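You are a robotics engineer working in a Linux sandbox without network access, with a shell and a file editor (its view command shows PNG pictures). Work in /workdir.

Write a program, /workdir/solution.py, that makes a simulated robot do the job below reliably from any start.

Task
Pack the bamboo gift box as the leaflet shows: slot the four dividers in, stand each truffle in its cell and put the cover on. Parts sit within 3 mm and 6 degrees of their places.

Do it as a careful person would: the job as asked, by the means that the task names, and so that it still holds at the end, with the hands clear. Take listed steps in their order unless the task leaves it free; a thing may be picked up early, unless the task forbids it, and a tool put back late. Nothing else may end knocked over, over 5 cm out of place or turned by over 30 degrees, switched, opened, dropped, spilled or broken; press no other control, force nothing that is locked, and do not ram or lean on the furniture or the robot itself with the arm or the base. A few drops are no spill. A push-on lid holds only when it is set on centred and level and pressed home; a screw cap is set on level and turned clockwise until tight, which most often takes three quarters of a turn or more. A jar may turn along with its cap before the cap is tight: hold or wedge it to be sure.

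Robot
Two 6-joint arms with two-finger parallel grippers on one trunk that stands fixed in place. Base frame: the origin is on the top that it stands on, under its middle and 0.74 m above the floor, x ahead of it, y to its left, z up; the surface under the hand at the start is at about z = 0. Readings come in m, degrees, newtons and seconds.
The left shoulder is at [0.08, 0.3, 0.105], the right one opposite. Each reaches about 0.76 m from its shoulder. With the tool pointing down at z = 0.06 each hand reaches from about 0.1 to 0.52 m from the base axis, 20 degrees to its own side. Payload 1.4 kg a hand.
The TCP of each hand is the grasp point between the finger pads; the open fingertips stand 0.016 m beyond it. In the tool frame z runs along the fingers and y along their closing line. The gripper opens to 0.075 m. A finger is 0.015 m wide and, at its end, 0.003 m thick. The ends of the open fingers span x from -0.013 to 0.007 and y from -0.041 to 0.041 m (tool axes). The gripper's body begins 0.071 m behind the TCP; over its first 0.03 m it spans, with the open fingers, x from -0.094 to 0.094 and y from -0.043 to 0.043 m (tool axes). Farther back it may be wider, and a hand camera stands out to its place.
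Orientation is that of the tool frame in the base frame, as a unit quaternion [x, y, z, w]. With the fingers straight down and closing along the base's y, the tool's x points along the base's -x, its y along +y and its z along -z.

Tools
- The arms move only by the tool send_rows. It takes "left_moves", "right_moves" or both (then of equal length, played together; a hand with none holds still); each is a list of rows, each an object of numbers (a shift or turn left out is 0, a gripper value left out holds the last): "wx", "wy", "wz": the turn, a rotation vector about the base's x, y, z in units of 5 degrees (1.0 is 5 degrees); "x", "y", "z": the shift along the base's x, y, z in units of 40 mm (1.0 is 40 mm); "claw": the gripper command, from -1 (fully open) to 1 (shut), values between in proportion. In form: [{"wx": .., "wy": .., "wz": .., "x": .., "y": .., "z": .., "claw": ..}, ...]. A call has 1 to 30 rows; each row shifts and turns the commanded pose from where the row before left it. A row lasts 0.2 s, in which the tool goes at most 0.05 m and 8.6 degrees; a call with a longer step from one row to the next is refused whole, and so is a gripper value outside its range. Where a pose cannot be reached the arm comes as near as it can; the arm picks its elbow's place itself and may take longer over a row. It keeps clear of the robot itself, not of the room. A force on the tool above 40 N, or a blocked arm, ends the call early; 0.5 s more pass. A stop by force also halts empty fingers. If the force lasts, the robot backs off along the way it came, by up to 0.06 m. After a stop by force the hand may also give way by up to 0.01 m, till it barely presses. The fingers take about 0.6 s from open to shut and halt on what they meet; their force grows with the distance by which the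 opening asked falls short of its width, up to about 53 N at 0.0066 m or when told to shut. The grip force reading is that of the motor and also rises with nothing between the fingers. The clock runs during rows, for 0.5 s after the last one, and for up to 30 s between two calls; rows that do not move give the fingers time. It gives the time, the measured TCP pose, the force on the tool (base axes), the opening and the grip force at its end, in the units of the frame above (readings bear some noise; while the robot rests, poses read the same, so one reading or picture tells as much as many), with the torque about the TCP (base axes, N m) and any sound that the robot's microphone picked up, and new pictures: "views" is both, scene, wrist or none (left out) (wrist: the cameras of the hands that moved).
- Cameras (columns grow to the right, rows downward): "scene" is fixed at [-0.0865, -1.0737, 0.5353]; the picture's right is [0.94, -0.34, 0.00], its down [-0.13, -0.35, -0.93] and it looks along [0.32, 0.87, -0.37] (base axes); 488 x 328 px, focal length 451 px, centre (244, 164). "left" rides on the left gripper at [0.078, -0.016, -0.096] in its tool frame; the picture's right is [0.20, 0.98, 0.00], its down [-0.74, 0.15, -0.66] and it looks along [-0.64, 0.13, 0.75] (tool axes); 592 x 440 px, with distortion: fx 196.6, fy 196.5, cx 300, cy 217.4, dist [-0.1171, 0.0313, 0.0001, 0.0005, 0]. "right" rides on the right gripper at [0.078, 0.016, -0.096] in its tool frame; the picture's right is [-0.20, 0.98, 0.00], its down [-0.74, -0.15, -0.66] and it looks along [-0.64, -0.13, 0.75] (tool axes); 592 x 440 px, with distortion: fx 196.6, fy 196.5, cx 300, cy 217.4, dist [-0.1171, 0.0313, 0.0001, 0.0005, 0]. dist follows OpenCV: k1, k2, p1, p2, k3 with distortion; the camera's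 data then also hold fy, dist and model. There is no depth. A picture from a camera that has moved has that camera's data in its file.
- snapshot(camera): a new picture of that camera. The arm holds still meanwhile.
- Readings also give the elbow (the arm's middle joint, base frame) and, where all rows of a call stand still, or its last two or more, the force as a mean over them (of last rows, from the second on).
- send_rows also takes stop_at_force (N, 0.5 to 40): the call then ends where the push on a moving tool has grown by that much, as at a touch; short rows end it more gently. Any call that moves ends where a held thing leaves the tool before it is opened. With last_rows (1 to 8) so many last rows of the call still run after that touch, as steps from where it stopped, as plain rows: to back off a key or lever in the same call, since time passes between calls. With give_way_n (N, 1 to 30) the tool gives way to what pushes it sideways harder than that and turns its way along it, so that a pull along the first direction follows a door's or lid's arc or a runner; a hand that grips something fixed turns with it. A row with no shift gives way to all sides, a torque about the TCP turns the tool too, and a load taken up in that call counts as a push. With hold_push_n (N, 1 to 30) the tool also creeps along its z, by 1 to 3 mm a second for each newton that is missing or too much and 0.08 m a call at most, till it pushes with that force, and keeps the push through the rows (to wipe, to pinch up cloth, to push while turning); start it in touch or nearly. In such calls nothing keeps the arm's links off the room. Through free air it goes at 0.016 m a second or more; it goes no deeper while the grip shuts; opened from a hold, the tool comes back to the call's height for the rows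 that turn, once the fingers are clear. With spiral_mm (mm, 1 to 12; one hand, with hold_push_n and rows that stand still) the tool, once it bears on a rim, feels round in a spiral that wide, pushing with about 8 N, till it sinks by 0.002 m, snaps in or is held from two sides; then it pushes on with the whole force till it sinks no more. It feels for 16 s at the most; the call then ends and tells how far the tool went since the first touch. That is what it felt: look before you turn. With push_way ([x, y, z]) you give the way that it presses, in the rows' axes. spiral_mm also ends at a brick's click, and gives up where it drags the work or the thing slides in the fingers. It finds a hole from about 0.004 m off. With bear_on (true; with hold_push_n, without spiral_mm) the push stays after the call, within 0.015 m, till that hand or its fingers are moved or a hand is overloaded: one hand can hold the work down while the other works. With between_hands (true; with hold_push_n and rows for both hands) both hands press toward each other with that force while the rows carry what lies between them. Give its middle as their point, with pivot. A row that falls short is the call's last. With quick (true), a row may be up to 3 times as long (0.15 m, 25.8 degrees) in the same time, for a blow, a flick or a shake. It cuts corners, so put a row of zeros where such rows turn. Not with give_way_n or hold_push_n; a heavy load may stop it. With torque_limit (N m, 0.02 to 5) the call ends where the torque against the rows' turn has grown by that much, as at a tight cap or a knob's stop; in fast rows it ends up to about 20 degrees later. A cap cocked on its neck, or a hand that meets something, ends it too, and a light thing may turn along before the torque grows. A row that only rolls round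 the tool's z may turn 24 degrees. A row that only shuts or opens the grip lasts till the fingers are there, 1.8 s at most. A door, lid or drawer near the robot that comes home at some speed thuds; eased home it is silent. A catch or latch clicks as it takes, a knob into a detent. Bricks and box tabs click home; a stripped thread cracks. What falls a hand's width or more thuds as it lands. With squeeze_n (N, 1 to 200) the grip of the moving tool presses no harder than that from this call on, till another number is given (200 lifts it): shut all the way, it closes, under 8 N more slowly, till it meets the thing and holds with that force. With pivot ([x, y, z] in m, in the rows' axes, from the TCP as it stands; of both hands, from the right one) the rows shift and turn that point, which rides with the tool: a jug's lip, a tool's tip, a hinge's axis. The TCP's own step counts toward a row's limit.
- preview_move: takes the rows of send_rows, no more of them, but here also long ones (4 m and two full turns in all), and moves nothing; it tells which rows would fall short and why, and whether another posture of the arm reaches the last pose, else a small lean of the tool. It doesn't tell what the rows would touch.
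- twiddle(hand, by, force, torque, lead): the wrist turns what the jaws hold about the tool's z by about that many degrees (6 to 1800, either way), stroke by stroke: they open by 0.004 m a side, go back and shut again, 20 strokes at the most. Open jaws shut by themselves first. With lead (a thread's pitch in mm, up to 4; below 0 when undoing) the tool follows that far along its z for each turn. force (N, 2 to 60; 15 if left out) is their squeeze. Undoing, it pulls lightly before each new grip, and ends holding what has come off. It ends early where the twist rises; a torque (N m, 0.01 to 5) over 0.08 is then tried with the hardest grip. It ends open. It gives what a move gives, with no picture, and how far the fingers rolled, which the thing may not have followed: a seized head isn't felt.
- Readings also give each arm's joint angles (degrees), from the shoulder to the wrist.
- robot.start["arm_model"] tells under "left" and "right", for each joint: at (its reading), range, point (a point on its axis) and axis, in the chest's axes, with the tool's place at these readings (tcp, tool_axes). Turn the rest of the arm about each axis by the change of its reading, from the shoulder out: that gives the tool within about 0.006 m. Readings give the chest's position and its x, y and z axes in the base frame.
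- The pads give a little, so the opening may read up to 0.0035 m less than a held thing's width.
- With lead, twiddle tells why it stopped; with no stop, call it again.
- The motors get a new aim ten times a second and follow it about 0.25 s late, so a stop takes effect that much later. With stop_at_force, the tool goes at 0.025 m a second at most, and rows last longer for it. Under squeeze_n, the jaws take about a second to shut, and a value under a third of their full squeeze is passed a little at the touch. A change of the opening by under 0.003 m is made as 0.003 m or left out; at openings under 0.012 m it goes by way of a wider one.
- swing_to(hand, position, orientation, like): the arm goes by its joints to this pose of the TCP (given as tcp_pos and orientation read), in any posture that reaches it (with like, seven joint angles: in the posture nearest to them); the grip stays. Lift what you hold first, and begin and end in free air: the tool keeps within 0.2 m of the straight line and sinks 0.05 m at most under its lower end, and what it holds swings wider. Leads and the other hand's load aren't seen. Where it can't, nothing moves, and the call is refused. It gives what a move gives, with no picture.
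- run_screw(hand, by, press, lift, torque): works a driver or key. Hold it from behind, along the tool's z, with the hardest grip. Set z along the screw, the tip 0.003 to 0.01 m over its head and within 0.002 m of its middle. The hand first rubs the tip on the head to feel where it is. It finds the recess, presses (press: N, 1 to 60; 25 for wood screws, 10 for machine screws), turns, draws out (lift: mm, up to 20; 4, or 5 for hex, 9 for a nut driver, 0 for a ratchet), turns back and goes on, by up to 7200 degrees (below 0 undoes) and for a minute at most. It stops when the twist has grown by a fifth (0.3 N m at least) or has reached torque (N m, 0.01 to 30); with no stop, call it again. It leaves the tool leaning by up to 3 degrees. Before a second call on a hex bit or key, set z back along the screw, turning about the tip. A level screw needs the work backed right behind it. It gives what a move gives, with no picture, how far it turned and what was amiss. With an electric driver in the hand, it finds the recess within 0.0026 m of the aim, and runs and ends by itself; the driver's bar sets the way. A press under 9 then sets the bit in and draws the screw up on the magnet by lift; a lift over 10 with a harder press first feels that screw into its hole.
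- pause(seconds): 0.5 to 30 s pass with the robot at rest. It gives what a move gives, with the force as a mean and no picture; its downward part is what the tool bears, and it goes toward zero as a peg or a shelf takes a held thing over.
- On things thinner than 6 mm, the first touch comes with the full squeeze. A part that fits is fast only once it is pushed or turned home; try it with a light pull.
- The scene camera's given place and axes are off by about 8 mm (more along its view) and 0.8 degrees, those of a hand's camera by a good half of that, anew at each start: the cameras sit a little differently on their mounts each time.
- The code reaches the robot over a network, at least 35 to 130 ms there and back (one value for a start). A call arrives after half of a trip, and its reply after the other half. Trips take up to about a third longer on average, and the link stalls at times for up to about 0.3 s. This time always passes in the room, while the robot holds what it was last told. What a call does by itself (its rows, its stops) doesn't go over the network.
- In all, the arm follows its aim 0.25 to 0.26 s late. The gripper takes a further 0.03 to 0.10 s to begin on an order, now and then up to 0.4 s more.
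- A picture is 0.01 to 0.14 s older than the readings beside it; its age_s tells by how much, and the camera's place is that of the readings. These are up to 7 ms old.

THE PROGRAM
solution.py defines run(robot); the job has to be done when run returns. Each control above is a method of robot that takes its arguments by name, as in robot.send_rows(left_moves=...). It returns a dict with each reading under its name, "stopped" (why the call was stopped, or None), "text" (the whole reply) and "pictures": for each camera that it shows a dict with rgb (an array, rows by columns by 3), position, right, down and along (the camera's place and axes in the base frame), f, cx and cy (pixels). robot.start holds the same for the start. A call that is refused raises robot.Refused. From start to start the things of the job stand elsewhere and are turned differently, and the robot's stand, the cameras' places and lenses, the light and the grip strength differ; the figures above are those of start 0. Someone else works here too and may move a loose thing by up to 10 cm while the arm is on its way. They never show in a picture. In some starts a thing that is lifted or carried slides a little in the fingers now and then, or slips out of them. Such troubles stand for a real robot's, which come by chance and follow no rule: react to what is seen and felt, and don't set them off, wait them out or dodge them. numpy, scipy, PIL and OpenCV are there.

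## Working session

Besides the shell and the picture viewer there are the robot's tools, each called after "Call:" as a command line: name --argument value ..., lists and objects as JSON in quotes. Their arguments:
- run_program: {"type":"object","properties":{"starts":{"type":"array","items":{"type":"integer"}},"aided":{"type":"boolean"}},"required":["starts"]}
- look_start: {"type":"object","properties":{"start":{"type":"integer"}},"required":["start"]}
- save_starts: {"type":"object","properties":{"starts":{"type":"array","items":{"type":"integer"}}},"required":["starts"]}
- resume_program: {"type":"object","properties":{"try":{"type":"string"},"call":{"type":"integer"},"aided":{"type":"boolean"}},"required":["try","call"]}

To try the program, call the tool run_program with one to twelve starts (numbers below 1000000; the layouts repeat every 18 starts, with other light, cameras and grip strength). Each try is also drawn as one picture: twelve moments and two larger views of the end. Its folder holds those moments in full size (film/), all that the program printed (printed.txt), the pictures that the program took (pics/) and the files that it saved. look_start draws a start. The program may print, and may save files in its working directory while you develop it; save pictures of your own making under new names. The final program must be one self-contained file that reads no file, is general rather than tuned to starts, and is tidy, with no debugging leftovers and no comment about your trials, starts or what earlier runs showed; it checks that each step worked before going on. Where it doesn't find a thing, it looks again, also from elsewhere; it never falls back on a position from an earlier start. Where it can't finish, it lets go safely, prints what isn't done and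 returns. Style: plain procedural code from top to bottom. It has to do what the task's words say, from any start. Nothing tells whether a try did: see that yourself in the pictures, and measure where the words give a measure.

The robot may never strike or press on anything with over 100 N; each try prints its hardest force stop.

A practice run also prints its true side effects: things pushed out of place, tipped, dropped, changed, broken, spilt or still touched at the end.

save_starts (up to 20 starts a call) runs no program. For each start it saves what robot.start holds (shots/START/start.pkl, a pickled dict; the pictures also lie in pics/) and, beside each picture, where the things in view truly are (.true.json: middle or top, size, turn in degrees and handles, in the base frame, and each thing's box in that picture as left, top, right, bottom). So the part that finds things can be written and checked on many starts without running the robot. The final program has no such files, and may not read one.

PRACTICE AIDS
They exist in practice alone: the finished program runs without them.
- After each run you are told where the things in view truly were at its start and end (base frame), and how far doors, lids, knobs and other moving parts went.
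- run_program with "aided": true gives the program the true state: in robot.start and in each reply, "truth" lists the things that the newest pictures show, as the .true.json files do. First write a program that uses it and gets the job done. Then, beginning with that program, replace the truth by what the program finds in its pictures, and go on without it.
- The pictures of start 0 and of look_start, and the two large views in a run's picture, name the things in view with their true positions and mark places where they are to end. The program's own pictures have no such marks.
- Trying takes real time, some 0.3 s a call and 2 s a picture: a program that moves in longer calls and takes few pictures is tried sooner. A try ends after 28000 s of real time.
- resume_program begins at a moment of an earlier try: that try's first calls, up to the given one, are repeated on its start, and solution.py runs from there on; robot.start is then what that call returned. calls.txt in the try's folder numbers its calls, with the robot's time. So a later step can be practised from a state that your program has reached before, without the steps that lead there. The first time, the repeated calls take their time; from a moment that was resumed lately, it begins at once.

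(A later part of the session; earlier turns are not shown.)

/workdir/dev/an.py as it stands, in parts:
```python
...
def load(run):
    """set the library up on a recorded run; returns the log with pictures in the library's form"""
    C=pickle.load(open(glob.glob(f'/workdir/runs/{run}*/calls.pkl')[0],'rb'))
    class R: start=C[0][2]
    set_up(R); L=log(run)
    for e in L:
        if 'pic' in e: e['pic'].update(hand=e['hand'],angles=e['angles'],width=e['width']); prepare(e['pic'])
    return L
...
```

```bash
cd /workdir; cat dev/p/c_pic.py dev/p/d_track.py
```

```text
# ---------------------------------------------------------------- pictures

# Corners of a finger (y from its pad outward) and of the gripper's body, in the tool's frame.
FINGER = np.array([(x, y, z) for xs, thick, z in (((-7, 6), 3, 16), ((-22, 6), 8, 1), ((-45, 6), 17, -24),
                                                   ((-65, 6), 29, -46), ((-65, 6), 29, -70))
                   for x in xs for y in (0, thick)]) * MM
BODY = np.array([(x, y, z) for x in (-60, 7) for y in (-50, 50) for z in (-61, -90)]) * MM
FINGERTIPS = np.array([[6, -39, 16], [6, 39, 16]]) * MM


def fingers(width, corners=FINGER):
    return [(corners + [0, width / 2, 0]) * [1, side, 1] for side in (-1, 1)]


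def look(hand):
    """A picture from the hand's camera, with the posture it was taken in; "image" is in units of the table's colour."""
    picture, arm = dict(WORLD["robot"].snapshot(camera=hand)["pictures"][hand]), ARMS[hand]
    arm["angles"] = solve(hand, camera_reading(picture) @ inv(arm["mount"]), False, arm["angles"])[0][0]
    renew_play(hand)
    picture.update(hand=hand, angles=arm["angles"], width=arm["width"])
    return prepare(picture)


def prepare(picture):
    some = picture["rgb"][:220:3, ::3].reshape(-1, 3) + 1.0
    warmth = np.log(some[:, 0] / some[:, 2])
    table = (some.min(1) > 80) & (some.max(1) < 252) & (np.abs(warmth - 0.17) < 0.22)
    picture["image"] = (picture["rgb"] / np.median(some[table] if table.sum() > 50 else some, 0)).astype(np.float32)
    mask_hand(picture)
    return picture


def mask_hand(picture):
    """Marks the pixels that the hand itself fills."""
    mask, to_camera = np.zeros(picture["rgb"].shape[:2], np.uint8), inv(ARMS[picture["hand"]]["eye"])
    for part in fingers(picture["width"]) + [BODY]:
        for first in range(0, len(part) - 4, 4) if len(part) > 8 else (0,):
            corners = project(picture, apply(to_camera, part[first:first + 8]))
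            cv2.fillConvexPoly(mask, cv2.convexHull(corners.round().astype(np.int32)), 1)
    mask[330:] = 1
    picture["mask"] = cv2.dilate(mask, np.ones((7, 7))) > 0


def find_fingertips(pictures):
    """Measures where the camera sits on the hand, from the open fingertips, which are dark in all its pictures."""
    arm, picture = ARMS[pictures[0]["hand"]], pictures[0]
    grey = np.percentile([one["rgb"].mean(2) for one in pictures], 75, axis=0).astype(np.float32)
    tips = []
    for u, v in project(picture, apply(inv(arm["mount"]), FINGERTIPS)).astype(int):
        patch = cv2.resize(grey[v - 28:v + 36, u - 26:u + 26], None, fx=6, fy=6, interpolation=cv2.INTER_CUBIC)
        labels = cv2.connectedComponents((patch < np.percentile(patch, (3, 70)).mean()).astype(np.uint8))[1]
        rows, columns = np.nonzero(labels == np.bincount(labels[-1], labels[-1] > 0).argmax())
        tips.append([(columns[rows < rows.min() + 9].mean() - 2.5) / 6 + u - 26, (rows.min() - 3) / 6 + v - 28])
    offset = least_squares(lambda x: (project(picture, apply(inv(shift(*x) @ arm["mount"]), FINGERTIPS)) - tips).ravel(),
                           np.zeros(3)).x
    arm["eye"] = shift(*offset) @ arm["mount"]
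    for one in pictures:
        mask_hand(one)


def in_view(picture, points):
    """Pixels of points in the camera's frame, and whether each lies in the picture and clear of the hand."""
    pixels, size = project(picture, points), np.array(picture["mask"].shape[::-1])
    good = (points[..., 2] > 0.03) & (norm(points[..., :2], axis=-1) < 2 * points[..., 2])
    good &= (np.abs(pixels - size / 2) < size / 2 - 3).all(-1)
    good[good] = ~picture["mask"][pixels[good][:, 1].astype(int), pixels[good][:, 0].astype(int)]
    return pixels, good


def from_above(picture, camera, height, middle, half, cell):
    """The picture laid flat at that height: colours, what is in view, and the cells' places (rows along y)."""
    steps = np.arange(-round(half / cell), round(half / cell) + 1) * cell
    places = np.stack([*np.meshgrid(middle[0] + steps, middle[1] + steps), np.full((len(steps),) * 2, height)], -1)
    pixels, good = in_view(picture, apply(inv(camera), places))
    return cv2.remap(picture["image"], pixels.astype(np.float32), None, cv2.INTER_LINEAR), good, places


def hues(colours):
    """How much warmer than the table colours are (red over blue), and how much redder (red over green)."""
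    logs = np.log(np.maximum(colours, 0) + 0.03)
    return logs[..., 0] - logs[..., 2], logs[..., 0] - logs[..., 1]


def ramp(value, low, high):
    return np.clip((value - low) / (high - low), 0, 1)
# ---------------------------------------------------------------- seeing things with straight edges
# Such a thing is a list of blocks (low corner, high corner, material); its pose is fitted to the edges in a picture.

TABLE, WOOD, STRIP, GOLD, SLOT, OTHER = range(6)
SHADES = np.array([[1, 1, 1], [1, 1, 1], [0.95, 0.7, 0.5], [0.5, 0.32, 0.18], [1.15, 1.08, 0.95], [0.66, 0.59, 0.44],
                   [0.72, 0.56, 0.2], [0.6, 0.46, 0.15], [0.35, 0.22, 0.12], [0.35, 0.22, 0.12], [0, 0, 0], [0, 0, 0]])
FLOOR, RIM, PITCH = 8 * MM, 26 * MM, 49 * MM
STRIP_HALF, STRIP_HEIGHT = 75.5 * MM, 18 * MM
STAND_SLOTS, STAND_TOP = np.array([-54, -18, 18, 54]) * MM, 30 * MM
COVER_TOP = 40 * MM


def block(x, y, z, material):
    """Ranges are in mm."""
    return np.r_[np.transpose([x, y, z]).ravel() * MM, material]


def turned(blocks, quarters):
    """The blocks, turned about z by each of these numbers of quarter turns."""
    result = []
    for turn in (shift(yaw=q * np.pi / 2).round() for q in quarters):
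        for one in blocks:
            corners = apply(turn, one[:6].reshape(2, 3))
            result.append(np.r_[corners.min(0), corners.max(0), one[6]])
    return result


def strip_block(y, bottom):
    return block((-75, 75), (y / MM - 1.5, y / MM + 1.5), (bottom / MM, bottom / MM + 18.02), STRIP)


BOX = [block((-88, 88), (-88, 88), (0, 8), WOOD)] + turned(
    [block((72, 80), (-80, 80), (8, 26), WOOD)]
    + [block((71.99, 76), (y - 3.8, y + 3.8), (24, 26.01), SLOT) for y in (-24.5, 24.5)], range(4))
STAND = turned([block((43, 57), (-68, 68), (0, 19), WOOD)], (0, 2)) + [block((-43, 43), (-6, 6), (0, 6), WOOD)]
COVER = turned([block((79, 84), (-84, 84), (37, 40), GOLD)], range(4))


def cast(blocks, eye, ways):
    """What rays meet: the face's row in SHADES, and its distance."""
    ways = np.where(np.abs(ways) < 1e-9, 1e-9, ways)[:, None]
    one, other = (blocks[:, :3] - eye) / ways, (blocks[:, 3:6] - eye) / ways
    near = np.minimum(one, other)
    distance = near.max(2)
    distance[(distance > np.maximum(one, other).min(2)) | (distance < 0)] = 9
    first = np.arange(len(ways)), distance.argmin(1)
    face = 2 * blocks[first[1], 6].astype(int) + (near[first].argmax(1) < 2)
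    return np.where(distance[first] < 9, face, TABLE), distance[first]


def outline(blocks, gap=4 * MM):
    """Points along all edges of the blocks, and the edges' directions."""
    points, ways = [], []
    for one in blocks[blocks[:, 6] != OTHER]:
        for axis in range(3):
            count, u, v = round((one[axis + 3] - one[axis]) / gap), (axis + 1) % 3, (axis + 2) % 3
            for i, j in ((0, 0), (0, 3), (3, 0), (3, 3)):
                edge = np.zeros((count, 3))
                edge[:, axis] = np.interp(np.arange(count) + 0.5, (0, count), one[[axis, axis + 3]])
                edge[:, u], edge[:, v] = one[u + i], one[v + j]
                points.append(edge)
                ways.append(np.tile(np.eye(3)[axis], (count, 1)))
    return np.vstack(points), np.vstack(ways)


def tones(colours):
    """Brightness and warmth."""
    return np.stack([colours.mean(-1), 2 * (colours[..., 0] - colours[..., 2])], -1)


def visible_edges(picture, pose, blocks, edges):
    """The edge points that should show, with their pixels, normals and the step in tone across them."""
    pixels, good = in_view(picture, apply(pose, edges[0]))
    points, ways, pixels = edges[0][good], edges[1][good], pixels[good]
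    if not len(points):
        return points, pixels, pixels, pixels
    along = project(picture, apply(pose, points + ways * 1e-4)) - pixels
    length = norm(along, axis=1)
    normals, eye = along[:, ::-1] * [-1, 1] / length[:, None], inv(pose)[:3, 3]
    faces, distances = np.array([cast(blocks, eye, rays(picture, pixels + normals * side) @ pose[:3, :3])
                                 for side in (-1.6, -0.1, 0.1, 1.6)]).transpose(1, 0, 2)
    faces = faces.astype(int)
    steps = tones(SHADES[faces[2]]) - tones(SHADES[faces[1]])
    good = (norm(steps, axis=1) > 0.1) & (distances[1:3].min(0) > norm(points - eye, axis=1) - 2 * MM)
    good &= (length > 0.04) & (faces[0] == faces[1]) & (faces[2] == faces[3]) & (faces.max(0) < 2 * OTHER)
    return points[good], pixels[good], normals[good], steps[good]


def edge_slopes(picture, pose, points, normals):
    """How far edge points move along their normals for a twist of the pose."""
    pixels = project(picture, apply(pose, points))
    return np.stack([((project(picture, apply(pose @ nudge, points)) - pixels) * normals).sum(1) * 1e5
                     for nudge in twist(np.eye(6) * 1e-5)], 1)


def edge_profiles(picture, pixels, normals, steps, offsets):
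    """Along each normal: the strength of the expected step, and how much it looks like that step (0 to 1)."""
    across = pixels[:, None] + normals[:, None] * offsets[:, None]
    along = (normals[:, ::-1] * [1, -1])[:, None]
    tone = tones(np.mean([sample(picture["image"], across + along * k) for k in (-1, 0, 1)], 0))
    spacing, size = offsets[1] - offsets[0], norm(steps, axis=1)[:, None]
    change = gaussian_filter1d(tone, 0.6 / spacing, axis=1, order=1) / spacing
    strength = (change * steps[:, None]).sum(2) / size
    alike = np.clip((strength / (norm(change, axis=2) + 1e-6) - 0.5) / 0.3, 0, 1)
    return strength, alike * np.clip(strength / (tone[..., 0] + 0.15) / (0.12 * size), 0, 1)


def track(picture, guess, blocks, spread):
    """A thing's pose in the camera's frame near a guess, the share of its edges that fit, and the pose's weight."""
    blocks, pose, prior = np.array(blocks), guess, inv(spread)
    edges, chance = outline(blocks), np.random.default_rng(0)
    for scale in (1, 0.4, 0.15):
        points, pixels, normals, steps = visible_edges(picture, pose, blocks, edges)
        if len(points) < 20:
            return pose, 0, np.zeros((6, 6))
        slopes, root = edge_slopes(picture, pose, points, normals), np.linalg.cholesky(spread) * scale
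        reach = np.clip(2.5 * np.percentile(norm(slopes @ root, axis=1), 90), 4, 40).round()
        fits = edge_profiles(picture, pixels, normals, steps, np.arange(-reach, reach + 0.1, 0.5))[1]
        fits[:, [0, -1]] = 0
        so_far, middle, rows = untwist(inv(guess) @ pose), np.zeros(6), np.arange(len(points))
        for _ in range(7):
            blur = np.median(norm(slopes @ root, axis=1))
            soft = gaussian_filter1d(maximum_filter1d(fits, int(blur * 0.6) * 2 + 1, axis=1), 1 + blur * 0.4, axis=1)
            tries = middle + chance.standard_normal((1200, 6)) @ root.T
            scores = soft[rows, np.clip((tries @ slopes.T + reach) * 2 + 0.5, 0, 4 * reach).astype(int)].mean(1)
            best = tries[np.argsort(0.003 * ((tries + so_far) @ prior * (tries + so_far)).sum(1) - scores)[:40]]
            middle, root = best.mean(0), np.linalg.cholesky(1.3 * np.cov(best.T) + spread * (scale / 100) ** 2)
        pose = pose @ twist(middle)
    offsets = np.arange(-4, 4.1, 0.25)
    for _ in range(3):
        points, pixels, normals, steps = visible_edges(picture, pose, blocks, edges)
        if len(points) < 20:
            return pose, 0, np.zeros((6, 6))
        strength, fits = edge_profiles(picture, pixels, normals, steps, offsets)
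        peaks = (strength >= np.roll(strength, 1, 1)) & (strength >= np.roll(strength, -1, 1)) & (abs(offsets) < 2.6)
        scores, rows = peaks * strength * fits * np.exp(-offsets ** 2 / 6), np.arange(len(points))
        at = np.clip(scores.argmax(1), 1, len(offsets) - 2)
        low, top, high = (strength[rows, at + k] for k in (-1, 0, 1))
        quality = fits[rows, at] * (scores[rows, at] > 0)
        found = (offsets[at] + 0.125 * (low - high) / np.minimum(low - 2 * top + high, -1e-9)) * (quality > 0)
        slopes, so_far, step = edge_slopes(picture, pose, points, normals), untwist(inv(guess) @ pose), np.zeros(6)
        for _ in range(8):
            left = found - slopes @ step
            weighted = slopes.T * quality / (1 + (left / 0.6) ** 2) ** 2 / 1.5 ** 2
            step = np.linalg.solve(weighted @ slopes + prior, weighted @ found - prior @ so_far)
        pose = pose @ twist(step)
    return pose, np.mean((quality > 0.4) & (np.abs(left) < 1)), weighted @ slopes
```

```bash
cd /workdir; cat dev/p/e_find.py dev/p/f_truffle.py
```

```text
# ---------------------------------------------------------------- finding box, stand, cover and leaflet

CELL = 3 * MM
SOLIDS = {}


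def evidence(name, colours):
    """From -1 to 1: how much colours look like that thing's."""
    warm, red = hues(colours)
    bright = colours.mean(-1)
    if name == "cover":
        return 2 * ramp(warm - 1.6 * red, 0.05, 0.3) * ramp(warm, 0.15, 0.4) * (bright > 0.12) - 1
    if name == "leaflet":
        return 2 * ramp(-warm, 0.04, 0.12) * ramp(bright, 0.7, 0.9) - 1
    return 2 * ramp(red, 0.1, 0.2) * ramp(warm, 0.2, 0.4) * (bright > 0.12) - 1


def template(name, yaw):
    """Weights for the evidence round a thing's middle (the leaflet: the middle of its foot), seen from above."""
    steps = np.arange(-85, 86) * CELL if name == "leaflet" else np.arange(-50, 51) * CELL
    x, y = (apply(shift(yaw=-yaw), np.stack(np.meshgrid(steps, steps, 0), -1))[:, :, 0, :2] / MM).transpose(2, 0, 1)
    side = np.maximum(abs(x), abs(y))
    if name == "box":
        inside, outside = side < 86, (side > 94) & (side < 112)
    elif name == "cover":
        inside, outside = abs(side - 82) < 4, abs(abs(side - 82) - 14) < 4
    elif name == "stand":
        inside = (abs(abs(x) - 50) < 7) & (abs(y) < 68) | (abs(x) < 50) & (abs(y) < 4)
        outside = (abs(abs(abs(x) - 50) - 22) < 9) & (abs(y) < 68) & (abs(y) > 12) | (abs(x) < 60) & (abs(abs(y) - 84) < 8)
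    else:
        inside = (x > 0) & (x < 15) & (abs(y) < 210)
        outside = (x < 0) & (x > -20) & (abs(y) < 240) | (x > 0) & (x < 15) & (abs(abs(y) - 228) < 14)
    return (inside / inside.sum() - outside / outside.sum()).astype(np.float32) / 2


def search(name, pictures):
    """The likeliest places (score, x, y, yaw) of a thing in pictures."""
    height = {"box": 17 * MM, "stand": 15 * MM, "cover": COVER_TOP, "leaflet": 0}[name]
    total = count = 0
    for picture in pictures:
        camera = camera_of(picture)
        colours, good, places = from_above(picture, camera, height, (0.35, 0), 0.66, CELL)
        weight = good / norm(places - camera[:3, 3], axis=-1) ** 4
        total, count = total + weight * evidence(name, colours), count + weight
    seen = (total / (count + 10)).astype(np.float32)
    yaws = {"stand": np.arange(0, 180, 5), "leaflet": np.arange(-45, 46, 2)}.get(name, np.arange(0, 90, 4)) * DEG
    scores = np.array([cv2.filter2D(seen, -1, template(name, yaw), borderType=cv2.BORDER_CONSTANT) for yaw in yaws])
    best, found = scores.max(0), []
    for _ in range(3):
        at = np.unravel_index(best.argmax(), best.shape)
        found.append((best[at], *places[at][:2], yaws[scores[:, at[0], at[1]].argmax()]))
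        best[norm(places - places[at], axis=-1) < 0.03] = -1
    return found


def sight(picture, name, spread=None):
    """Fits a thing near where it is expected; if it is there, the filter learns from that."""
    guess, slope = expect(picture, name)
    expected = slope @ WORLD["spread"] @ slope.T
    seen, support, weight = track(picture, guess, SOLIDS[name], 2 * expected if spread is None else spread(guess, expected))
    if support < 0.5:
        return False
    surprise = untwist(inv(guess) @ seen)
    if surprise @ inv(expected + inv(weight + np.eye(6))) @ surprise > 25:
        loosen(name, 20 * MM, 10 * DEG)
    learn(picture, name, seen, weight)
    return True


def spread_after_search(guess, expected):
    """A search fixes the thing's turn and the line of sight to it."""
    way = inv(guess)[:3, 3] / norm(guess[:3, 3])
    known = np.diag([0, 0, 0, 0, 0, (4 * DEG) ** -2])
    known[:3, :3] = (np.eye(3) - np.outer(way, way)) / (7 * MM) ** 2
    return inv(inv(2 * expected) + known)


def discover(pictures, name):
    """Looks for a thing anywhere in these pictures."""
    state, spread, where = WORLD["state"], WORLD["spread"], PLACES[name]
    candidates = [(*found, k) for k, one in enumerate(pictures) for found in search(name, [one])]
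    for score, x, y, yaw, k in sorted(candidates, reverse=True)[:4]:
        WORLD["state"], WORLD["spread"] = state.copy(), spread.copy()
        WORLD["state"][where] = x, y, state[where][2] + wrap(yaw - state[where][2], np.pi / (1 if name == "stand" else 2))
        WORLD["spread"][where] = WORLD["spread"][:, where] = 0
        loosen(name, 0.1, 0.5)
        if score > 0.12 and sight(pictures[k], name, spread_after_search):
            WORLD["found"].add(name)
            return True
    WORLD["state"], WORLD["spread"] = state, spread
    return False


def shown(picture, name):
    """The share of a thing that should be in the picture and near enough."""
    points = apply(expect(picture, name)[0], outline(np.array(SOLIDS[name]), 20 * MM)[0])
    return np.mean(in_view(picture, points)[1] & (norm(points, axis=1) < 0.42))


def study(pictures, name):
    """Learns a thing's place, and the arm's errors, from all pictures that show it."""
    pictures = sorted(pictures, key=lambda one: -shown(one, name))
    if not (name in WORLD["found"] and sight(pictures[0], name)) and not discover(pictures, name):
        return False
    for picture in sorted(pictures, key=lambda one: -shown(one, name))[1:]:
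        if shown(picture, name) > 0.45:
            renew_play(picture["hand"])
            sight(picture, name)
    return True


def find_leaflet(pictures):
    """The leaflet leans back; its z runs up the sheet from the middle of its foot."""
    _, x, y, yaw = search("leaflet", pictures)[0]
    WORLD["leaflet"] = shift(x, y, 0, yaw) @ twist([0, 0, 0, 0, 25 * DEG, 0])


def behind_leaflet(eye, points):
    eye, points = apply(inv(WORLD["leaflet"]), eye), apply(inv(WORLD["leaflet"]), points)
    crossing = eye + (points - eye) * np.clip(eye[0] / (eye[0] - points[..., :1] + 1e-9), 0, 1)
    return (points[..., 0] > -8 * MM) & (np.abs(crossing[..., 1]) < 0.225)
# ---------------------------------------------------------------- seeing truffles
# A truffle is a dict of its kind, its middle and its axis (from foot to top).

KINDS = ("pink", "white", "dark")
HALF_HEIGHT, DOT = 14 * MM, 13.2 * MM
PROFILE = np.array([(12, -14), (13, -2), (12.3, 5), (11.2, 8.8), (8.6, 11.5), (4.5, 13.1), (2, 13.8)]) * MM
SKIN = np.array([(r * np.cos(a), r * np.sin(a), z) for r, z in PROFILE for a in np.arange(36) * 10 * DEG])
UP = np.array([0, 0, 1.0])
GRAIN, PATCH = 0.5 * MM, 76


def axis_for(tilt, yaw):
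    return np.array([np.sin(tilt) * np.cos(yaw), np.sin(tilt) * np.sin(yaw), np.cos(tilt)])


def tilt_of(axis):
    return np.arccos(np.clip(axis[2], -1, 1))


def along(axis, position):
    """A pose whose z runs along the axis."""
    side = np.cross(axis, np.eye(3)[np.argmin(np.abs(axis))])
    return frame([side / norm(side), np.cross(axis, side) / norm(side), axis], position)


def blur(image, mm):
    return cv2.GaussianBlur(image.astype(np.float32), (0, 0), mm)


def ring_mean(image, inner, outer):
    steps = np.arange(-int(outer), int(outer) + 1)
    radius = np.hypot(*np.meshgrid(steps, steps))
    ring = ((radius >= inner) & (radius <= outer)).astype(np.float32)
    return cv2.filter2D(image.astype(np.float32), -1, ring / ring.sum())


def body_evidence(kind, colours):
    """From 0 to 1: how much colours look like that chocolate."""
    (warm, red), bright = hues(colours), colours.mean(-1)
    if kind == "pink":
        return ramp(red, 0.15, 0.3) * ramp(red - warm, -0.05, 0.1)
    if kind == "dark":
        return ramp(bright, 0.55, 0.4) * ramp(warm, -0.15, -0.02) * ramp(warm - red, 0.25, 0.1)
    return ramp(bright, 0.45, 0.7) * ramp(warm, -0.03, 0.05) * ramp(red, 0.14, 0.07)


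def dot_evidence(kind, colours, per_mm):
    """From 0 to 1: how much each place looks like the dot on that chocolate."""
    middle, ring = blur(colours, 1.1 * per_mm), ring_mean(colours, 5.5 * per_mm, 7.5 * per_mm)
    if kind == "pink":
        return ramp(hues(ring)[1] - hues(middle)[1], 0.08, 0.25) * ramp(middle[..., 1] - ring[..., 1], 0.05, 0.2)
    if kind == "dark":
        return ramp((middle - ring) @ [1, 0.5, -1.5] / (ring.mean(-1) + 0.3), 0.15, 0.6)
    return ramp(1 - middle[..., 1] / (ring[..., 1] + 0.01), 0.15, 0.45) * ramp(hues(middle)[1] - hues(ring)[1], 0.03, 0.15)


def patch_at(picture, point):
    """The picture as a camera would take it that looks straight at the point."""
    camera = camera_of(picture)
    distance = norm(point - camera[:3, 3])
    view = along((point - camera[:3, 3]) / distance, camera[:3, 3])
    steps = np.arange(-PATCH, PATCH + 1) * GRAIN
    pixels, good = in_view(picture, apply(inv(camera) @ view, np.stack(np.meshgrid(steps, steps, distance), -1)[:, :, 0]))
    colours = np.maximum(cv2.remap(picture["image"], pixels.astype(np.float32), None, cv2.INTER_CUBIC), 0)
    smooth = blur(colours, 0.7)
    mixed = np.dstack([smooth.mean(2), 1.5 * (smooth[..., 0] - smooth[..., 2]), 1.5 * (smooth[..., 0] - smooth[..., 1])])
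    change = np.stack(np.gradient(mixed, axis=(1, 0)), -1) * distance / picture["f"] / GRAIN
    return dict(view=view, distance=distance, colours=colours, good=good, change=change, level=smooth.mean(2) + 0.2)


def in_patch(patch, points):
    points = apply(inv(patch["view"]), points)
    return points[..., :2] / points[..., 2:] * patch["distance"] / GRAIN + PATCH


def contour(patch, middle, axis):
    """Points along a truffle's outline in the patch, and their outward normals."""
    hull = cv2.convexHull(in_patch(patch, apply(along(axis, middle), SKIN)).astype(np.float32))[:, 0]
    hull = np.vstack([hull, hull[:1]])
    length = np.r_[0, np.cumsum(norm(np.diff(hull, axis=0), axis=1))]
    points = np.transpose([np.interp(np.arange(48) / 48 * length[-1], length, column) for column in hull.T])
    normals = (np.roll(points, -1, 0) - np.roll(points, 1, 0))[:, ::-1] * [1, -1]
    return points, normals / norm(normals, axis=1, keepdims=True)


def facing(patch, axis):
    return -axis @ patch["view"][:3, 2]


def match_truffle(patch, kind, middle, axes, reach):
    """The best (score, middle, axis) among these axes and all places across the view within reach of the middle."""
    reach, ways = int(reach / GRAIN), np.array([(np.cos(a), np.sin(a)) for a in np.arange(12) * 15 * DEG])
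    steps = norm(patch["change"] @ ways.T, axis=2) / patch["level"][..., None]
    edges = np.where(patch["good"][..., None], ramp(steps - np.roll(steps, 6, 2), 0.008, 0.06), 0.25)
    edges = [blur(cv2.dilate(edges[..., k], np.ones((2, 2))), 1) for k in range(12)]
    body = blur(np.where(patch["good"], body_evidence(kind, patch["colours"]), 0.3), 1)
    dot = cv2.dilate(dot_evidence(kind, patch["colours"], MM / GRAIN) * patch["good"], np.ones((3, 3)))

    def mean_at(images, points):
        corners = np.clip(np.round(points).astype(int) - reach, 0, 2 * (PATCH - reach))
        return np.mean([image[v:v + 2 * reach + 1, u:u + 2 * reach + 1] for image, (u, v) in zip(images, corners)], 0)

    found = []
    for k, axis in enumerate(axes):
        points, normals = contour(patch, middle, axis)
        turns = np.round(np.arctan2(normals[:, 1], normals[:, 0]) / (15 * DEG)).astype(int) % 12
        score = mean_at([edges[turn] for turn in turns], points) + 0.06 * (k == 0)
        score += 0.5 * (mean_at([body] * 24, (points - 7 * normals)[::2]) - mean_at([body] * 24, (points + 7 * normals)[::2]))
        shows = ramp(facing(patch, axis), -0.1, 0.3)
        score += 0.5 * shows * mean_at([dot], [in_patch(patch, middle + DOT * axis)]) + 0.15 * (1 - shows)
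        v, u = np.unravel_index(score.argmax(), score.shape)
        found.append((score[v, u], middle + patch["view"][:3, :2] @ [u - reach, v - reach] * GRAIN, axis))
    return max(found, key=lambda one: one[0])


def dot_in(patch, kind, guess):
    """The middle of the dot near the guess, or None."""
    places = np.stack(np.meshgrid(*[np.arange(2 * PATCH + 1)] * 2), -1)
    fits = dot_evidence(kind, patch["colours"], MM / GRAIN) * (norm(places - guess, axis=2) < 7) * patch["good"]
    if fits.max() < 0.5:
        return None
    at = np.average(places.reshape(-1, 2), 0, fits.ravel() ** 4)
    for _ in range(3):
        radius = norm(places - at, axis=2) * GRAIN / MM
        ground = np.median(patch["colours"][(radius > 5) & (radius < 6.5)], 0)
        step = np.median(patch["colours"][radius < 2.5], 0) - ground
        share = ramp((patch["colours"] - ground) @ step / (step @ step + 1e-6), 0.3, 0.6) * (radius < 5.5)
        at = np.average(places.reshape(-1, 2), 0, share.ravel() + 1e-9)
    return at


def refine_truffle(patch, kind, middle, axis, anchor, firmness, tilt_sigma):
    """Fits middle and axis to the outline and the dot; firmness (3 x 3) holds the middle to the anchor."""
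    dot = dot_in(patch, kind, in_patch(patch, middle + DOT * axis)) if facing(patch, axis) > 0.35 else None
    start, x, offsets = along(axis, middle), np.zeros(5), np.arange(-4, 4.1, 0.5)
    pixel = patch["distance"] / 0.15

    def pose_for(x):
        return start @ twist(np.r_[x, 0])

    for _ in range(3):
        points, normals = contour(patch, pose_for(x)[:3, 3], pose_for(x)[:3, 2])
        across = points[:, None] + normals[:, None] * offsets[:, None]
        change = sample(patch["change"].reshape(*patch["good"].shape, 6), across).reshape(48, -1, 3, 2)
        steps = norm(np.einsum("nkcd,nd->nkc", change, normals), axis=2)
        rows, at = np.arange(48), 1 + (steps * np.exp(-offsets ** 2 / 24))[:, 1:-1].argmax(1)
        low, top, high = (steps[rows, at + k] for k in (-1, 0, 1))
        found = offsets[at] + np.clip(0.25 * (low - high) / np.minimum(low - 2 * top + high, -1e-9), -0.5, 0.5)
        level, good = sample(np.dstack([patch["level"], patch["good"]]), across).transpose(2, 0, 1)
        weights = ramp(top / level[:, 8], 0.01, 0.08) * (good.min(1) > 0.9) / pixel

        def supports(x):
            return (in_patch(patch, apply(pose_for(x), SKIN)) @ normals.T).max(0)

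        def misses(x):
            pose = pose_for(x)
            spot = [] if dot is None else (in_patch(patch, pose[:3, 3] + DOT * pose[:3, 2]) - dot) / (0.3 * pixel)
            return np.r_[(supports(x) - wanted) * weights / 1.2, spot, firmness @ (pose[:3, 3] - anchor), x[3:] / tilt_sigma]

        wanted = supports(x) + found
        x = least_squares(misses, x, loss="soft_l1", f_scale=0.7, x_scale=[MM] * 3 + [0.1] * 2, max_nfev=8).x
    return pose_for(x)[:3, 3], pose_for(x)[:3, 2]


POSTURES = [UP] + [axis_for(tilt * DEG, yaw * DEG) for tilt, step in ((22, 45), (86, 15)) for yaw in range(0, 360, step)]


def see_truffle(picture, kind, near, firmness=np.diag([10, 10, 200]), axes=POSTURES, reach=16 * MM):
    """The truffle of that kind near a place, or None; firmness (1 / m) tells how well the place is known."""
    patch = patch_at(picture, near)
    score, middle, axis = match_truffle(patch, kind, near, axes, reach)
    if score < 0.6:
        return None
    way = middle - patch["view"][:3, 3]
    middle = middle + way * (firmness @ way) @ (firmness @ (near - middle)) / norm(firmness @ way) ** 2
    middle, axis = refine_truffle(patch, kind, middle, axis, near, firmness, 0.4)
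    usual = axes[0] @ axis > np.cos(10 * DEG)
    if usual:
        middle, axis = refine_truffle(patch, kind, middle, axes[0], near, firmness, 1e-3)
    points, normals = contour(patch, middle, axis)
    inner = sample(np.dstack([body_evidence(kind, patch["colours"]) * patch["good"], patch["good"]]), points - 8 * normals)
    score = match_truffle(patch, kind, middle, [axis], MM)[0]
    if score < 0.8 or inner[:, 0].sum() < 0.35 * inner[:, 1].sum() + 1:
        return None
    return dict(kind=kind, middle=middle, axis=axis, score=score)


def truffle_hints(picture):
    """Places in a picture that look somewhat like a truffle: (strength, kind, place)."""
    camera = camera_of(picture)
    colours, good, places = from_above(picture, camera, 20 * MM, camera[:2, 3], 0.3, 1.5 * MM)
    distance = norm(places - camera[:3, 3], axis=-1)
    good &= (distance < 0.38) & ~behind_leaflet(camera[:3, 3], places)
    good &= (norm(places[..., :2], axis=-1) > 0.06) & (places[..., 0] > 0.02)
    hints = []
    for kind in KINDS:
        body = body_evidence(kind, colours) * good
        strength = ring_mean(body, 0, 6) - 1.3 * ring_mean(body, 14, 18)
        if kind == "white":
            strength = np.maximum(strength, 0.9 * dot_evidence(kind, colours, 1 / 1.5) * (ring_mean(colours.mean(2), 4, 6) > 0.5))
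        strength = blur(strength * good, 1)
        peaks = (strength == cv2.dilate(strength, np.ones((17, 17)))) & (strength > 0.25)
        hints += [(value - far, kind, place - 3 * MM * UP)
                  for value, far, place in zip(strength[peaks], distance[peaks], places[peaks])]
    return hints


def spot_truffles(pictures):
    """All truffles that the pictures show, the surest first."""
    found = []
    hints = [(*hint, picture) for picture in pictures for hint in truffle_hints(picture)]
    for _, kind, place, picture in sorted(hints, key=lambda hint: -hint[0])[:150]:
        if any(norm(place - one["middle"]) < 22 * MM and one["score"] > 1.3 for one in found):
            continue
        truffle = see_truffle(picture, kind, place)
        if truffle:
            rivals = [one for one in found if norm((truffle["middle"] - one["middle"])[:2]) < 21 * MM]
            if all(one["score"] < truffle["score"] for one in rivals):
                found = [one for one in found if not any(one is rival for rival in rivals)] + [truffle]
    return sorted(found, key=lambda one: -one["score"])
```

```bash
cd /workdir; cat dev/p/g_go.py dev/e5.py dev/dbg.py dev/an.py dev/build.py dev/mock.py
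```

```text
# ---------------------------------------------------------------- getting about

HIGH, OPEN = 0.09, 0.08
LOOKOUTS = {"left": [(0.4, 15), (0.4, -20), (0.4, -58), (0.2, -85), (0.2, -42), (0.2, 5)],
            "right": [(0.4, -25), (0.4, 5), (0.4, 35), (0.4, 65), (0.19, 75), (0.19, 35), (0.19, -5), (0.19, -50)]}


def around(hand, radius, bearing, height):
    """The tool pointing down at that distance and bearing from the arm's base."""
    x, y = ARMS[hand]["base"][:2] + radius * np.array([np.cos(bearing), np.sin(bearing)])
    return pointing((x, y, height), bearing)


def raised(pose, height):
    return shift(z=max(0, height - pose[2, 3])) @ pose


def rise(hand, height=HIGH):
    tool = tool_pose(hand)
    if tool[2, 3] < height - 0.01:
        move(hand, eased(hand, raised(tool, height)), stride=20 * MM)


def park(hand):
    if not ARMS[hand].get("parked"):
        rise(hand)
        move(hand, eased(hand, around(hand, 0.22, np.sign(ARMS[hand]["base"][1]) * 50 * DEG, 0.12)))
        ARMS[hand]["parked"] = True


def travel(hand, goal, height=HIGH):
    """Goes over everything to a place above the goal, with the other arm out of the way."""
    park(HANDS[hand == "left"])
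    ARMS[hand]["parked"] = False
    rise(hand, height)
    move(hand, eased(hand, raised(goal, height)))


def survey(hand):
    """Pictures of all the table within the arm's reach."""
    pictures = []
    for radius, bearing in LOOKOUTS[hand]:
        travel(hand, around(hand, radius, bearing * DEG, 0.13))
        pictures.append(look(hand))
    return pictures


def locate(hand, name):
    """Takes a picture and brings the thing's place up to date."""
    loosen(name, 0.3 * MM, 0.15 * DEG)
    picture = look(hand)
    if not (sight(picture, name) or discover([picture], name)):
        raise Trouble("the %s is not to be seen" % name)
    return picture


def visit(hand, name):
    """Looks at a thing from above; if it isn't there, looks for it all over the table."""
    for _ in range(3):
        place = place_of(name)[:3, 3]
        distance = norm(place[:2] - ARMS[hand]["base"][:2])
        travel(hand, around(hand, np.clip(distance, 0.2, 0.42), bearing_of(hand, place), 0.12))
        try:
            picture = locate(hand, name)
        except Trouble:
            discover(survey(hand), name)
            continue
        if norm(place_of(name)[:3, 3] - place) < 0.03:
            return picture
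    raise Trouble("the %s is not to be found" % name)


def close_in(hand, name, relative, within, stride=15 * MM):
    """Moves to a pose given in a thing's frame, looking and correcting till the tool is there."""
    for _ in range(5):
        before = place_of(name)
        if move(hand, before @ relative, within, stride)["stopped"]:
            raise Trouble("the %s hand met something" % hand)
        picture = locate(hand, name)
        if norm((place_of(name) - before)[:3, 3]) > 15 * MM or abs(yaw_of(inv(before) @ place_of(name))) > 12 * DEG:
            raise Trouble("the %s has moved" % name)
        if off_by(hand, place_of(name) @ relative) < within:
            break
    return picture
def best_of(hand,name,options):
    margins=np.minimum(*[solve(hand,[shift(z=z)@place_of(name)@o for o in options])[1] for z in(0,.03)])
    return options[int(np.argmax(margins))]
def run(robot):
    set_up(Tap(robot)); spy()
    slots=[0,1,2,3]
    SOLIDS.update(box=list(BOX),stand=STAND+[strip_block(y,STAND_TOP-STRIP_HEIGHT) for y in STAND_SLOTS],cover=COVER)
    try:
        P={}
        for h in HANDS:
            P[h]=survey(h); find_fingertips(P[h]); say(h,'eye',show(ARMS[h]['eye']@inv(ARMS[h]['mount'])),study(P[h],'box'),show(place_of('box')))
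        for n in('stand','cover'): say(n,study(P['left'],n),show(place_of(n)))
        say('leaflet',np.array(search('leaflet',P['left']+P['right'])[0])*[100,1e3,1e3,57])
        h='left'
        slots.sort(key=lambda k:apply(place_of('stand'),[0,STAND_SLOTS[k],0])[0])
        for i,k in enumerate(list(slots)):
            visit(h,'stand')
            hold=[shift(0,STAND_SLOTS[k],STAND_TOP,a)@pointing([-.005,0,.004],0) for a in(0,np.pi)]
            g=best_of(h,'stand',hold)
            travel(h,place_of('stand')@g); grip(h,.022)
            close_in(h,'stand',shift(z=.022)@g,.0015); close_in(h,'stand',g,.001)
            say('grip',grip(h,0)); p=look(h); held=inv(tool_pose(h))@place_of('stand')@shift(0,STAND_SLOTS[k],STAND_TOP); say('held',show(inv(pointing([0,0,0],0))@held))
            slots.remove(k); SOLIDS['stand']=STAND+[strip_block(STAND_SLOTS[j],STAND_TOP-STRIP_HEIGHT) for j in slots]
            rise(h); look(h)
            y=(i%2-.5)*PITCH; seat=shift(yaw=i//2*np.pi/2)@shift(0,y,RIM)
            g=best_of(h,'box',[seat@shift(yaw=a)@pointing([-.005,0,.004],0) for a in(0,np.pi)])
            travel(h,place_of('box')@g); locate(h,'box')
            for z,w in((.04,.002),(.027,.001),(.0205,.0007)): close_in(h,'box',shift(z=z)@g,w)
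            for z in(.013,.006,0): move(h,place_of('box')@shift(z=z)@g,stride=.004); locate(h,'box')
            grip(h,.016); look(h); SOLIDS['box']+=turned([strip_block(y,FLOOR)],[i//2]); rise(h); loosen('box',.002,.02); locate(h,'box')
            say([(t['centre'],t['yaw'],t['tilt']) for t in truths('gift')+truths('divider')])
    finally: save()
import pickle, time
np.set_printoptions(precision=1, suppress=True, linewidth=200)
LOG=[]
def show(x):
    x=np.asarray(x); x=untwist(x) if x.ndim==2 else x
    return np.r_[x[:3]*1e3,x[3:]/DEG].round(1)
def keep(tag,hand,picture,**k):
    LOG.append(dict(tag=tag,hand=hand,pic={a:b for a,b in picture.items() if a not in('image','mask')},cam=links(hand)[7],tool=tool_pose(hand),width=ARMS[hand]['width'],truth=WORLD['truth'],angles=ARMS[hand]['angles'].copy(),time=WORLD['reply']['time_s'],**k))
CALLS=[]
class Tap:
    def __init__(s,r): s.r=r; s.start=r.start; s.Refused=r.Refused; WORLD['truth']=r.start.get('truth'); CALLS.append(('start',{},r.start))
    def __getattr__(s,n):
        def f(**k):
            try: a=getattr(s.r,n)(**k)
            except s.r.Refused as e: CALLS.append((n,k,str(e))); raise
            if a.get('truth'): WORLD['truth']=a['truth']
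            b=dict(a)
            if 'pictures' in b: b['pictures']={c:dict(p) for c,p in b['pictures'].items()}
            CALLS.append((n,k,b)); return a
        return f
def save():
    pickle.dump(LOG,open('log.pkl','wb')); pickle.dump(CALLS,open('calls.pkl','wb'))
def truths(name=None):
    for r in (WORLD['truth'],WORLD['robot'].start['truth']):
        a=[t for t in r if name is None or name in t['name']]
        if a: return a
def spy():
    G=globals(); tr,lk,mv=track,look,move
    def track2(picture,guess,blocks,spread):
        r=tr(picture,guess,blocks,spread); OUT.write(f"   track n{len(blocks)} pic{picture.get('id')} sup {r[1]:.2f} innov {show(inv(guess)@r[0])}\n"); return r
    def look2(hand):
        p=lk(hand); p['id']=len(LOG); import sys; keep(sys._getframe(1).f_code.co_name+'<'+sys._getframe(2).f_code.co_name,hand,p,state=WORLD['state'].copy(),eye=ARMS[hand]['eye']); return p
    def move2(hand,goal,*a,**k):
        n=len(CALLS); r=mv(hand,goal,*a,**k); import sys
        OUT.write(f"t{r['time_s']} c{len(CALLS)-1} {sys._getframe(1).f_code.co_name} {hand} x{len(CALLS)-n} to {goal[:3,3]*1e3} miss {show(inv(tool_pose(hand))@goal)} F{r[hand+'_wrist_force']} w{r[hand+'_grip_width']*1e3:.1f} {r['stopped'] or ''} {'OOR' if 'out of reach' in r['text'] else ''}\n"); OUT.flush(); return r
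    G.update(track=track2,look=look2,move=move2)
OUT=open('trace.txt','w')
def say(*a): print(*a); print('>>>',*a,file=OUT); OUT.flush()
import sys,pickle,glob; sys.path.insert(0,'/workdir/dev')
from mont import mont
import numpy as np
np.set_printoptions(precision=1, suppress=True, linewidth=200)
for f in sorted(glob.glob('/workdir/dev/p/[a-y]_*.py')): exec(compile(open(f).read(),f,'exec'))
def log(run): return pickle.load(open(glob.glob(f'/workdir/runs/{run}*/log.pkl')[0],'rb'))
def show(x):
    x=np.asarray(x); x=untwist(x) if x.ndim==2 else x
    return np.r_[x[:3]*1e3,x[3:]/DEG].round(1)
def crop(im,uv,r):
    u,v=np.round(uv).astype(int); return cv2.copyMakeBorder(im,200,200,200,200,0)[max(v+200-r,0):v+200+r,max(u+200-r,0):u+200+r]
def load(run):
    """set the library up on a recorded run; returns the log with pictures in the library's form"""
    C=pickle.load(open(glob.glob(f'/workdir/runs/{run}*/calls.pkl')[0],'rb'))
    class R: start=C[0][2]
    set_up(R); L=log(run)
    for e in L:
        if 'pic' in e: e['pic'].update(hand=e['hand'],angles=e['angles'],width=e['width']); prepare(e['pic'])
    return L
def masked(p,sc=1):
    im=(255*(p['rgb']/255.)**.7).astype(np.uint8); m=p['mask'].astype(np.uint8); im[m!=cv2.erode(m,np.ones((3,3)))]=(0,255,0); return im
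def scatter(x,y,c=None,W=240,H=200,xr=None,yr=None,t=''):
    im=np.full((H,W,3),255,np.uint8); xr=xr or (min(x),max(x)); yr=yr or (min(y),max(y))
    f=lambda a,b:(int((a-xr[0])/(xr[1]-xr[0])*(W-10)+5),int(H-5-(b-yr[0])/(yr[1]-yr[0])*(H-10)))
    cv2.line(im,f(xr[0],0),f(xr[1],0),(150,)*3); cv2.line(im,f(0,yr[0]),f(0,yr[1]),(150,)*3); im[0]=im[:,0]=0
    for i,(a,b) in enumerate(zip(x,y)): k=i/len(x) if c is None else c[i]; cv2.circle(im,f(a,b),2,(int(255*k),0,int(255*(1-k))),-1)
    cv2.putText(im,t+' y%.2f..%.2f'%yr,(30,12),0,.4,(0,0,0)); return im
import sys,glob
parts=[open('/workdir/dev/p/'+n+'.py').read().strip('\n') for n in sys.argv[1].split(',')]+[open('/workdir/dev/'+n+'.py').read().strip('\n') for n in sys.argv[2:]]
open('/workdir/solution.py','w').write('\n\n\n'.join(parts)+'\n')
# dry run: ideal arm, stale pictures; catches plain coding errors
import pickle,sys,os,numpy as np
from scipy.spatial.transform import Rotation as Rot
os.makedirs('/workdir/tmp/w',exist_ok=True); os.chdir('/workdir/tmp/w')
G={}; exec(compile(open('/workdir/solution.py').read(),'solution.py','exec'),G)
class R:
    class Refused(Exception): pass
    start=pickle.load(open('/workdir/runs/005_start3/log.pkl','rb'))[0][1]
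    def __init__(s): s.r={k:v for k,v in s.start.items() if k!='pictures'}; s.r['text']=''
    def send_rows(s,left_moves=None,right_moves=None,**k):
        for h,rows in(('left',left_moves),('right',right_moves)):
            for w in rows or []:
                d=np.array([w.get(a,0) for a in'xyz'])*.04; t=np.array([w.get('w'+a,0) for a in'xyz'])*5
                assert np.linalg.norm(d)<=.05 and np.linalg.norm(t)<=8.6 and len(rows)<=30
                s.r[h+'_tcp_pos']=s.r[h+'_tcp_pos']+d; s.r[h+'_orientation']=(Rot.from_rotvec(t,degrees=True)*Rot.from_quat(s.r[h+'_orientation'])).as_quat()
                if 'claw' in w: s.r[h+'_grip_width']=.0375*(1-w['claw'])
        return dict(s.r)
    def pause(s,**k): return dict(s.r)
    def preview_move(s,**k): return {'text':''}
    def snapshot(s,camera):
        p=dict(s.start['pictures'][camera])
        if camera!='scene':
            T=G['tool_reading'](s.r,camera)@G['ARMS'][camera]['mount']; p.update(position=T[:3,3],right=T[:3,0],down=T[:3,1],along=T[:3,2])
        return {'pictures':{camera:p}}
G['run'](R())
```

View /workdir/start0/pics/000_scene.png

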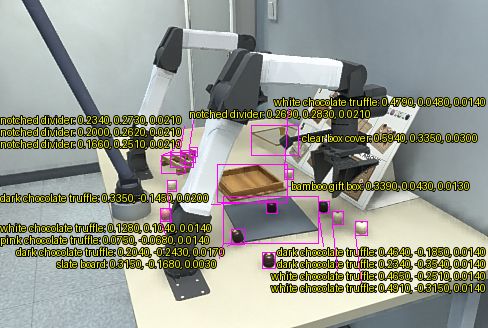

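View /workdir/start0/pics/000_left.png

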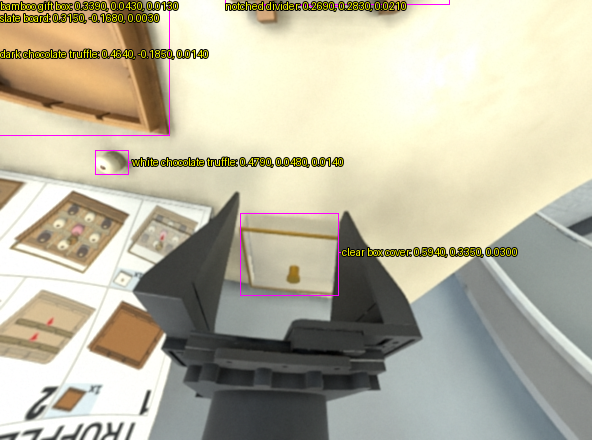

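```bash
cd /workdir; ls shots/0 shots/0/pics runs; python - <<'E'
import json,glob,numpy as np
for s in range(18):
    T={}
    for f in glob.glob(f'shots/{s}/pics/*.true.json'):
        d=json.load(open(f))
        if s==0 and 'scene' in f: print(json.dumps(d)[:2500])
        for t in (d if isinstance(d,list) else d.get('things',[])): T[t['name']]=t
    out=[]
    for n,t in sorted(T.items()):
        if 'divider' in n and 'stand' not in n: continue
        c=t.get('centre') or t.get('top')
        out.append(f"{n[:1]+n[-2:]}({c[0]*1e3:.0f},{c[1]*1e3:.0f}{'L' if t.get('tilt',0)>40 else ''})")
    print(s,' '.join(out))
E
```

```text
runs:
002_start4
003_start4
004_start4
005_start12
005_start3
005_start6
006_start3
007_start3
008_start3
009_start22
009_start3
010_start23

shots/0:
pics
start.pkl

shots/0/pics:
000_left.json
000_left.png
000_left.true.json
000_right.json
000_right.png
000_right.true.json
000_scene.json
000_scene.png
000_scene.true.json
{"time_s": 0.0, "things": [{"name": "bamboo gift box", "centre": [0.339, 0.043, 0.013], "size": [0.176, 0.176, 0.026], "yaw": -87.0, "tilt": 0, "foot_top_z": [0.0, 0.026], "box": [217, 164, 287, 202]}, {"name": "notched divider", "centre": [0.166, 0.251, 0.021], "size": [0.151, 0.003, 0.018], "yaw": -73.0, "tilt": 0, "foot_top_z": [0.012, 0.03], "box": [161, 155, 185, 173]}, {"name": "notched divider", "centre": [0.2, 0.262, 0.021], "size": [0.151, 0.003, 0.018], "yaw": -73.0, "tilt": 0, "foot_top_z": [0.012, 0.03], "box": [170, 152, 193, 167]}, {"name": "notched divider", "centre": [0.234, 0.273, 0.021], "size": [0.151, 0.003, 0.018], "yaw": -73.0, "tilt": 180, "foot_top_z": [0.012, 0.03], "box": [180, 150, 195, 162]}, {"name": "notched divider", "centre": [0.269, 0.283, 0.021], "size": [0.151, 0.003, 0.018], "yaw": -73.0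, "tilt": 180, "foot_top_z": [0.012, 0.03], "box": [189, 147, 197, 156]}, {"name": "dark chocolate truffle", "centre": [0.204, -0.243, 0.017], "size": [0.027, 0.027, 0.028], "yaw": -31.0, "tilt": 22, "foot_top_z": [-0.002, 0.037], "box": [231, 229, 244, 244]}, {"name": "dark chocolate truffle", "centre": [0.464, -0.185, 0.014], "size": [0.027, 0.027, 0.028], "yaw": 113.0, "tilt": 0, "foot_top_z": [0.0, 0.028], "box": [318, 201, 329, 213]}, {"name": "dark chocolate truffle", "centre": [0.234, -0.354, 0.014], "size": [0.027, 0.027, 0.028], "yaw": -91.0, "tilt": 0, "foot_top_z": [0.0, 0.028], "box": [262, 252, 275, 268]}, {"name": "dark chocolate truffle", "centre": [0.335, -0.145, 0.02], "size": [0.027, 0.027, 0.028], "yaw": 39.0, "tilt": 0, "foot_top_z": [0.006, 0.034], "box": [266, 201, 277, 213]}, {"name": "white chocolate truffle", "centre": [0.479, 0.048, 0.014], "size": [0.027, 0.027, 0.028], "yaw": 141.0, "tilt": 0, "foot_top_z": [0.0, 0.028], "box": [284, 169, 293, 179]}, {"name": "white chocolate truffle", "centre": [0.128, 0.104, 0.014], "size": [0.027, 0.027, 0.028], "yaw": 115.0, "tilt": 0, "foot_top_z": [0.0, 0.028], "box": [167, 180, 176, 191]}, {"name": "white chocolate truffle", "centre": [0.465, -0.251, 0.014], "size": [0.027, 0.027, 0.028], "yaw": -39.0, "tilt": 0, "foot_top_z": [0.0, 0.028], "box": [332, 211, 343, 224]}, {"name": "white chocolate truffle", "centre": [0.491, -0.315, 0.014], "size": [0.027, 0.027, 0.028], "yaw": 110.0, "tilt": 0, "foot_top_z": [0.0, 0.028], "box": [355, 221, 367, 235]}, {"name": "pink chocolate truffle", "centre": [0.075, -0.068, 0.014], "size": [0.027, 0.027, 0.028], "yaw": -19.0, "tilt": 
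0 box(339,43) cer(594,335) dle(335,-145) ple(75,-68) srd(315,-168) wle(491,-315)
1 box(219,-56) cer(496,253) dle(462,-107) dnd(209,181) ple(362,-301) srd(333,-270) wle(491,-244)
2 box(253,10) cer(567,283) dle(142,-293) ple(440,21) srd(333,-220) wle(445,70)
3 box(354,-19) cer(569,282) dle(282,-313) ple(281,-257) srd(333,-270) wle(199,-142)
4 box(323,81) cer(533,431) dle(159,16) dnd(279,318) ple(470,-21) srd(278,-215) wle(343,-45)
5 
6 box(318,65) cer(539,411) dle(454,30) dnd(297,256) ple(350,-63) wle(236,-165)
7 box(237,145) cer(459,386) dle(395,-129) dnd(238,367) ple(223,-199) wle(336,-45)
8 box(324,184) cer(513,432) dle(375,-234) dnd(246,373) ple(318,-141) srd(334,-79) wle(186,-131)
9 
10 box(215,53) cer(578,393) dle(180,-94) dnd(359,274) ple(346,-84) wle(172,-150)
11 box(332,44) cer(452,456) dle(223,-299) dnd(387,253) ple(405,-199) wle(163,-87)
12 box(248,70) cer(573,370) dle(467,-75) dnd(245,312) ple(339,-198) wle(170,-82)
13 box(326,64) cer(525,363) dle(458,-245) dnd(253,298) ple(364,-160) wle(154,-143)
14 box(313,65) cer(594,328) dle(392,-63) ple(279,-58) srd(336,-167) wle(478,-151)
15 box(239,-13) cer(547,346) dle(425,-453) ple(448,-13) srd(333,-270) wle(384,-246)
16 
17 box(314,63) cer(550,316) dle(473,-238) ple(136,-102) srd(325,-198) wle(67,-121)
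```

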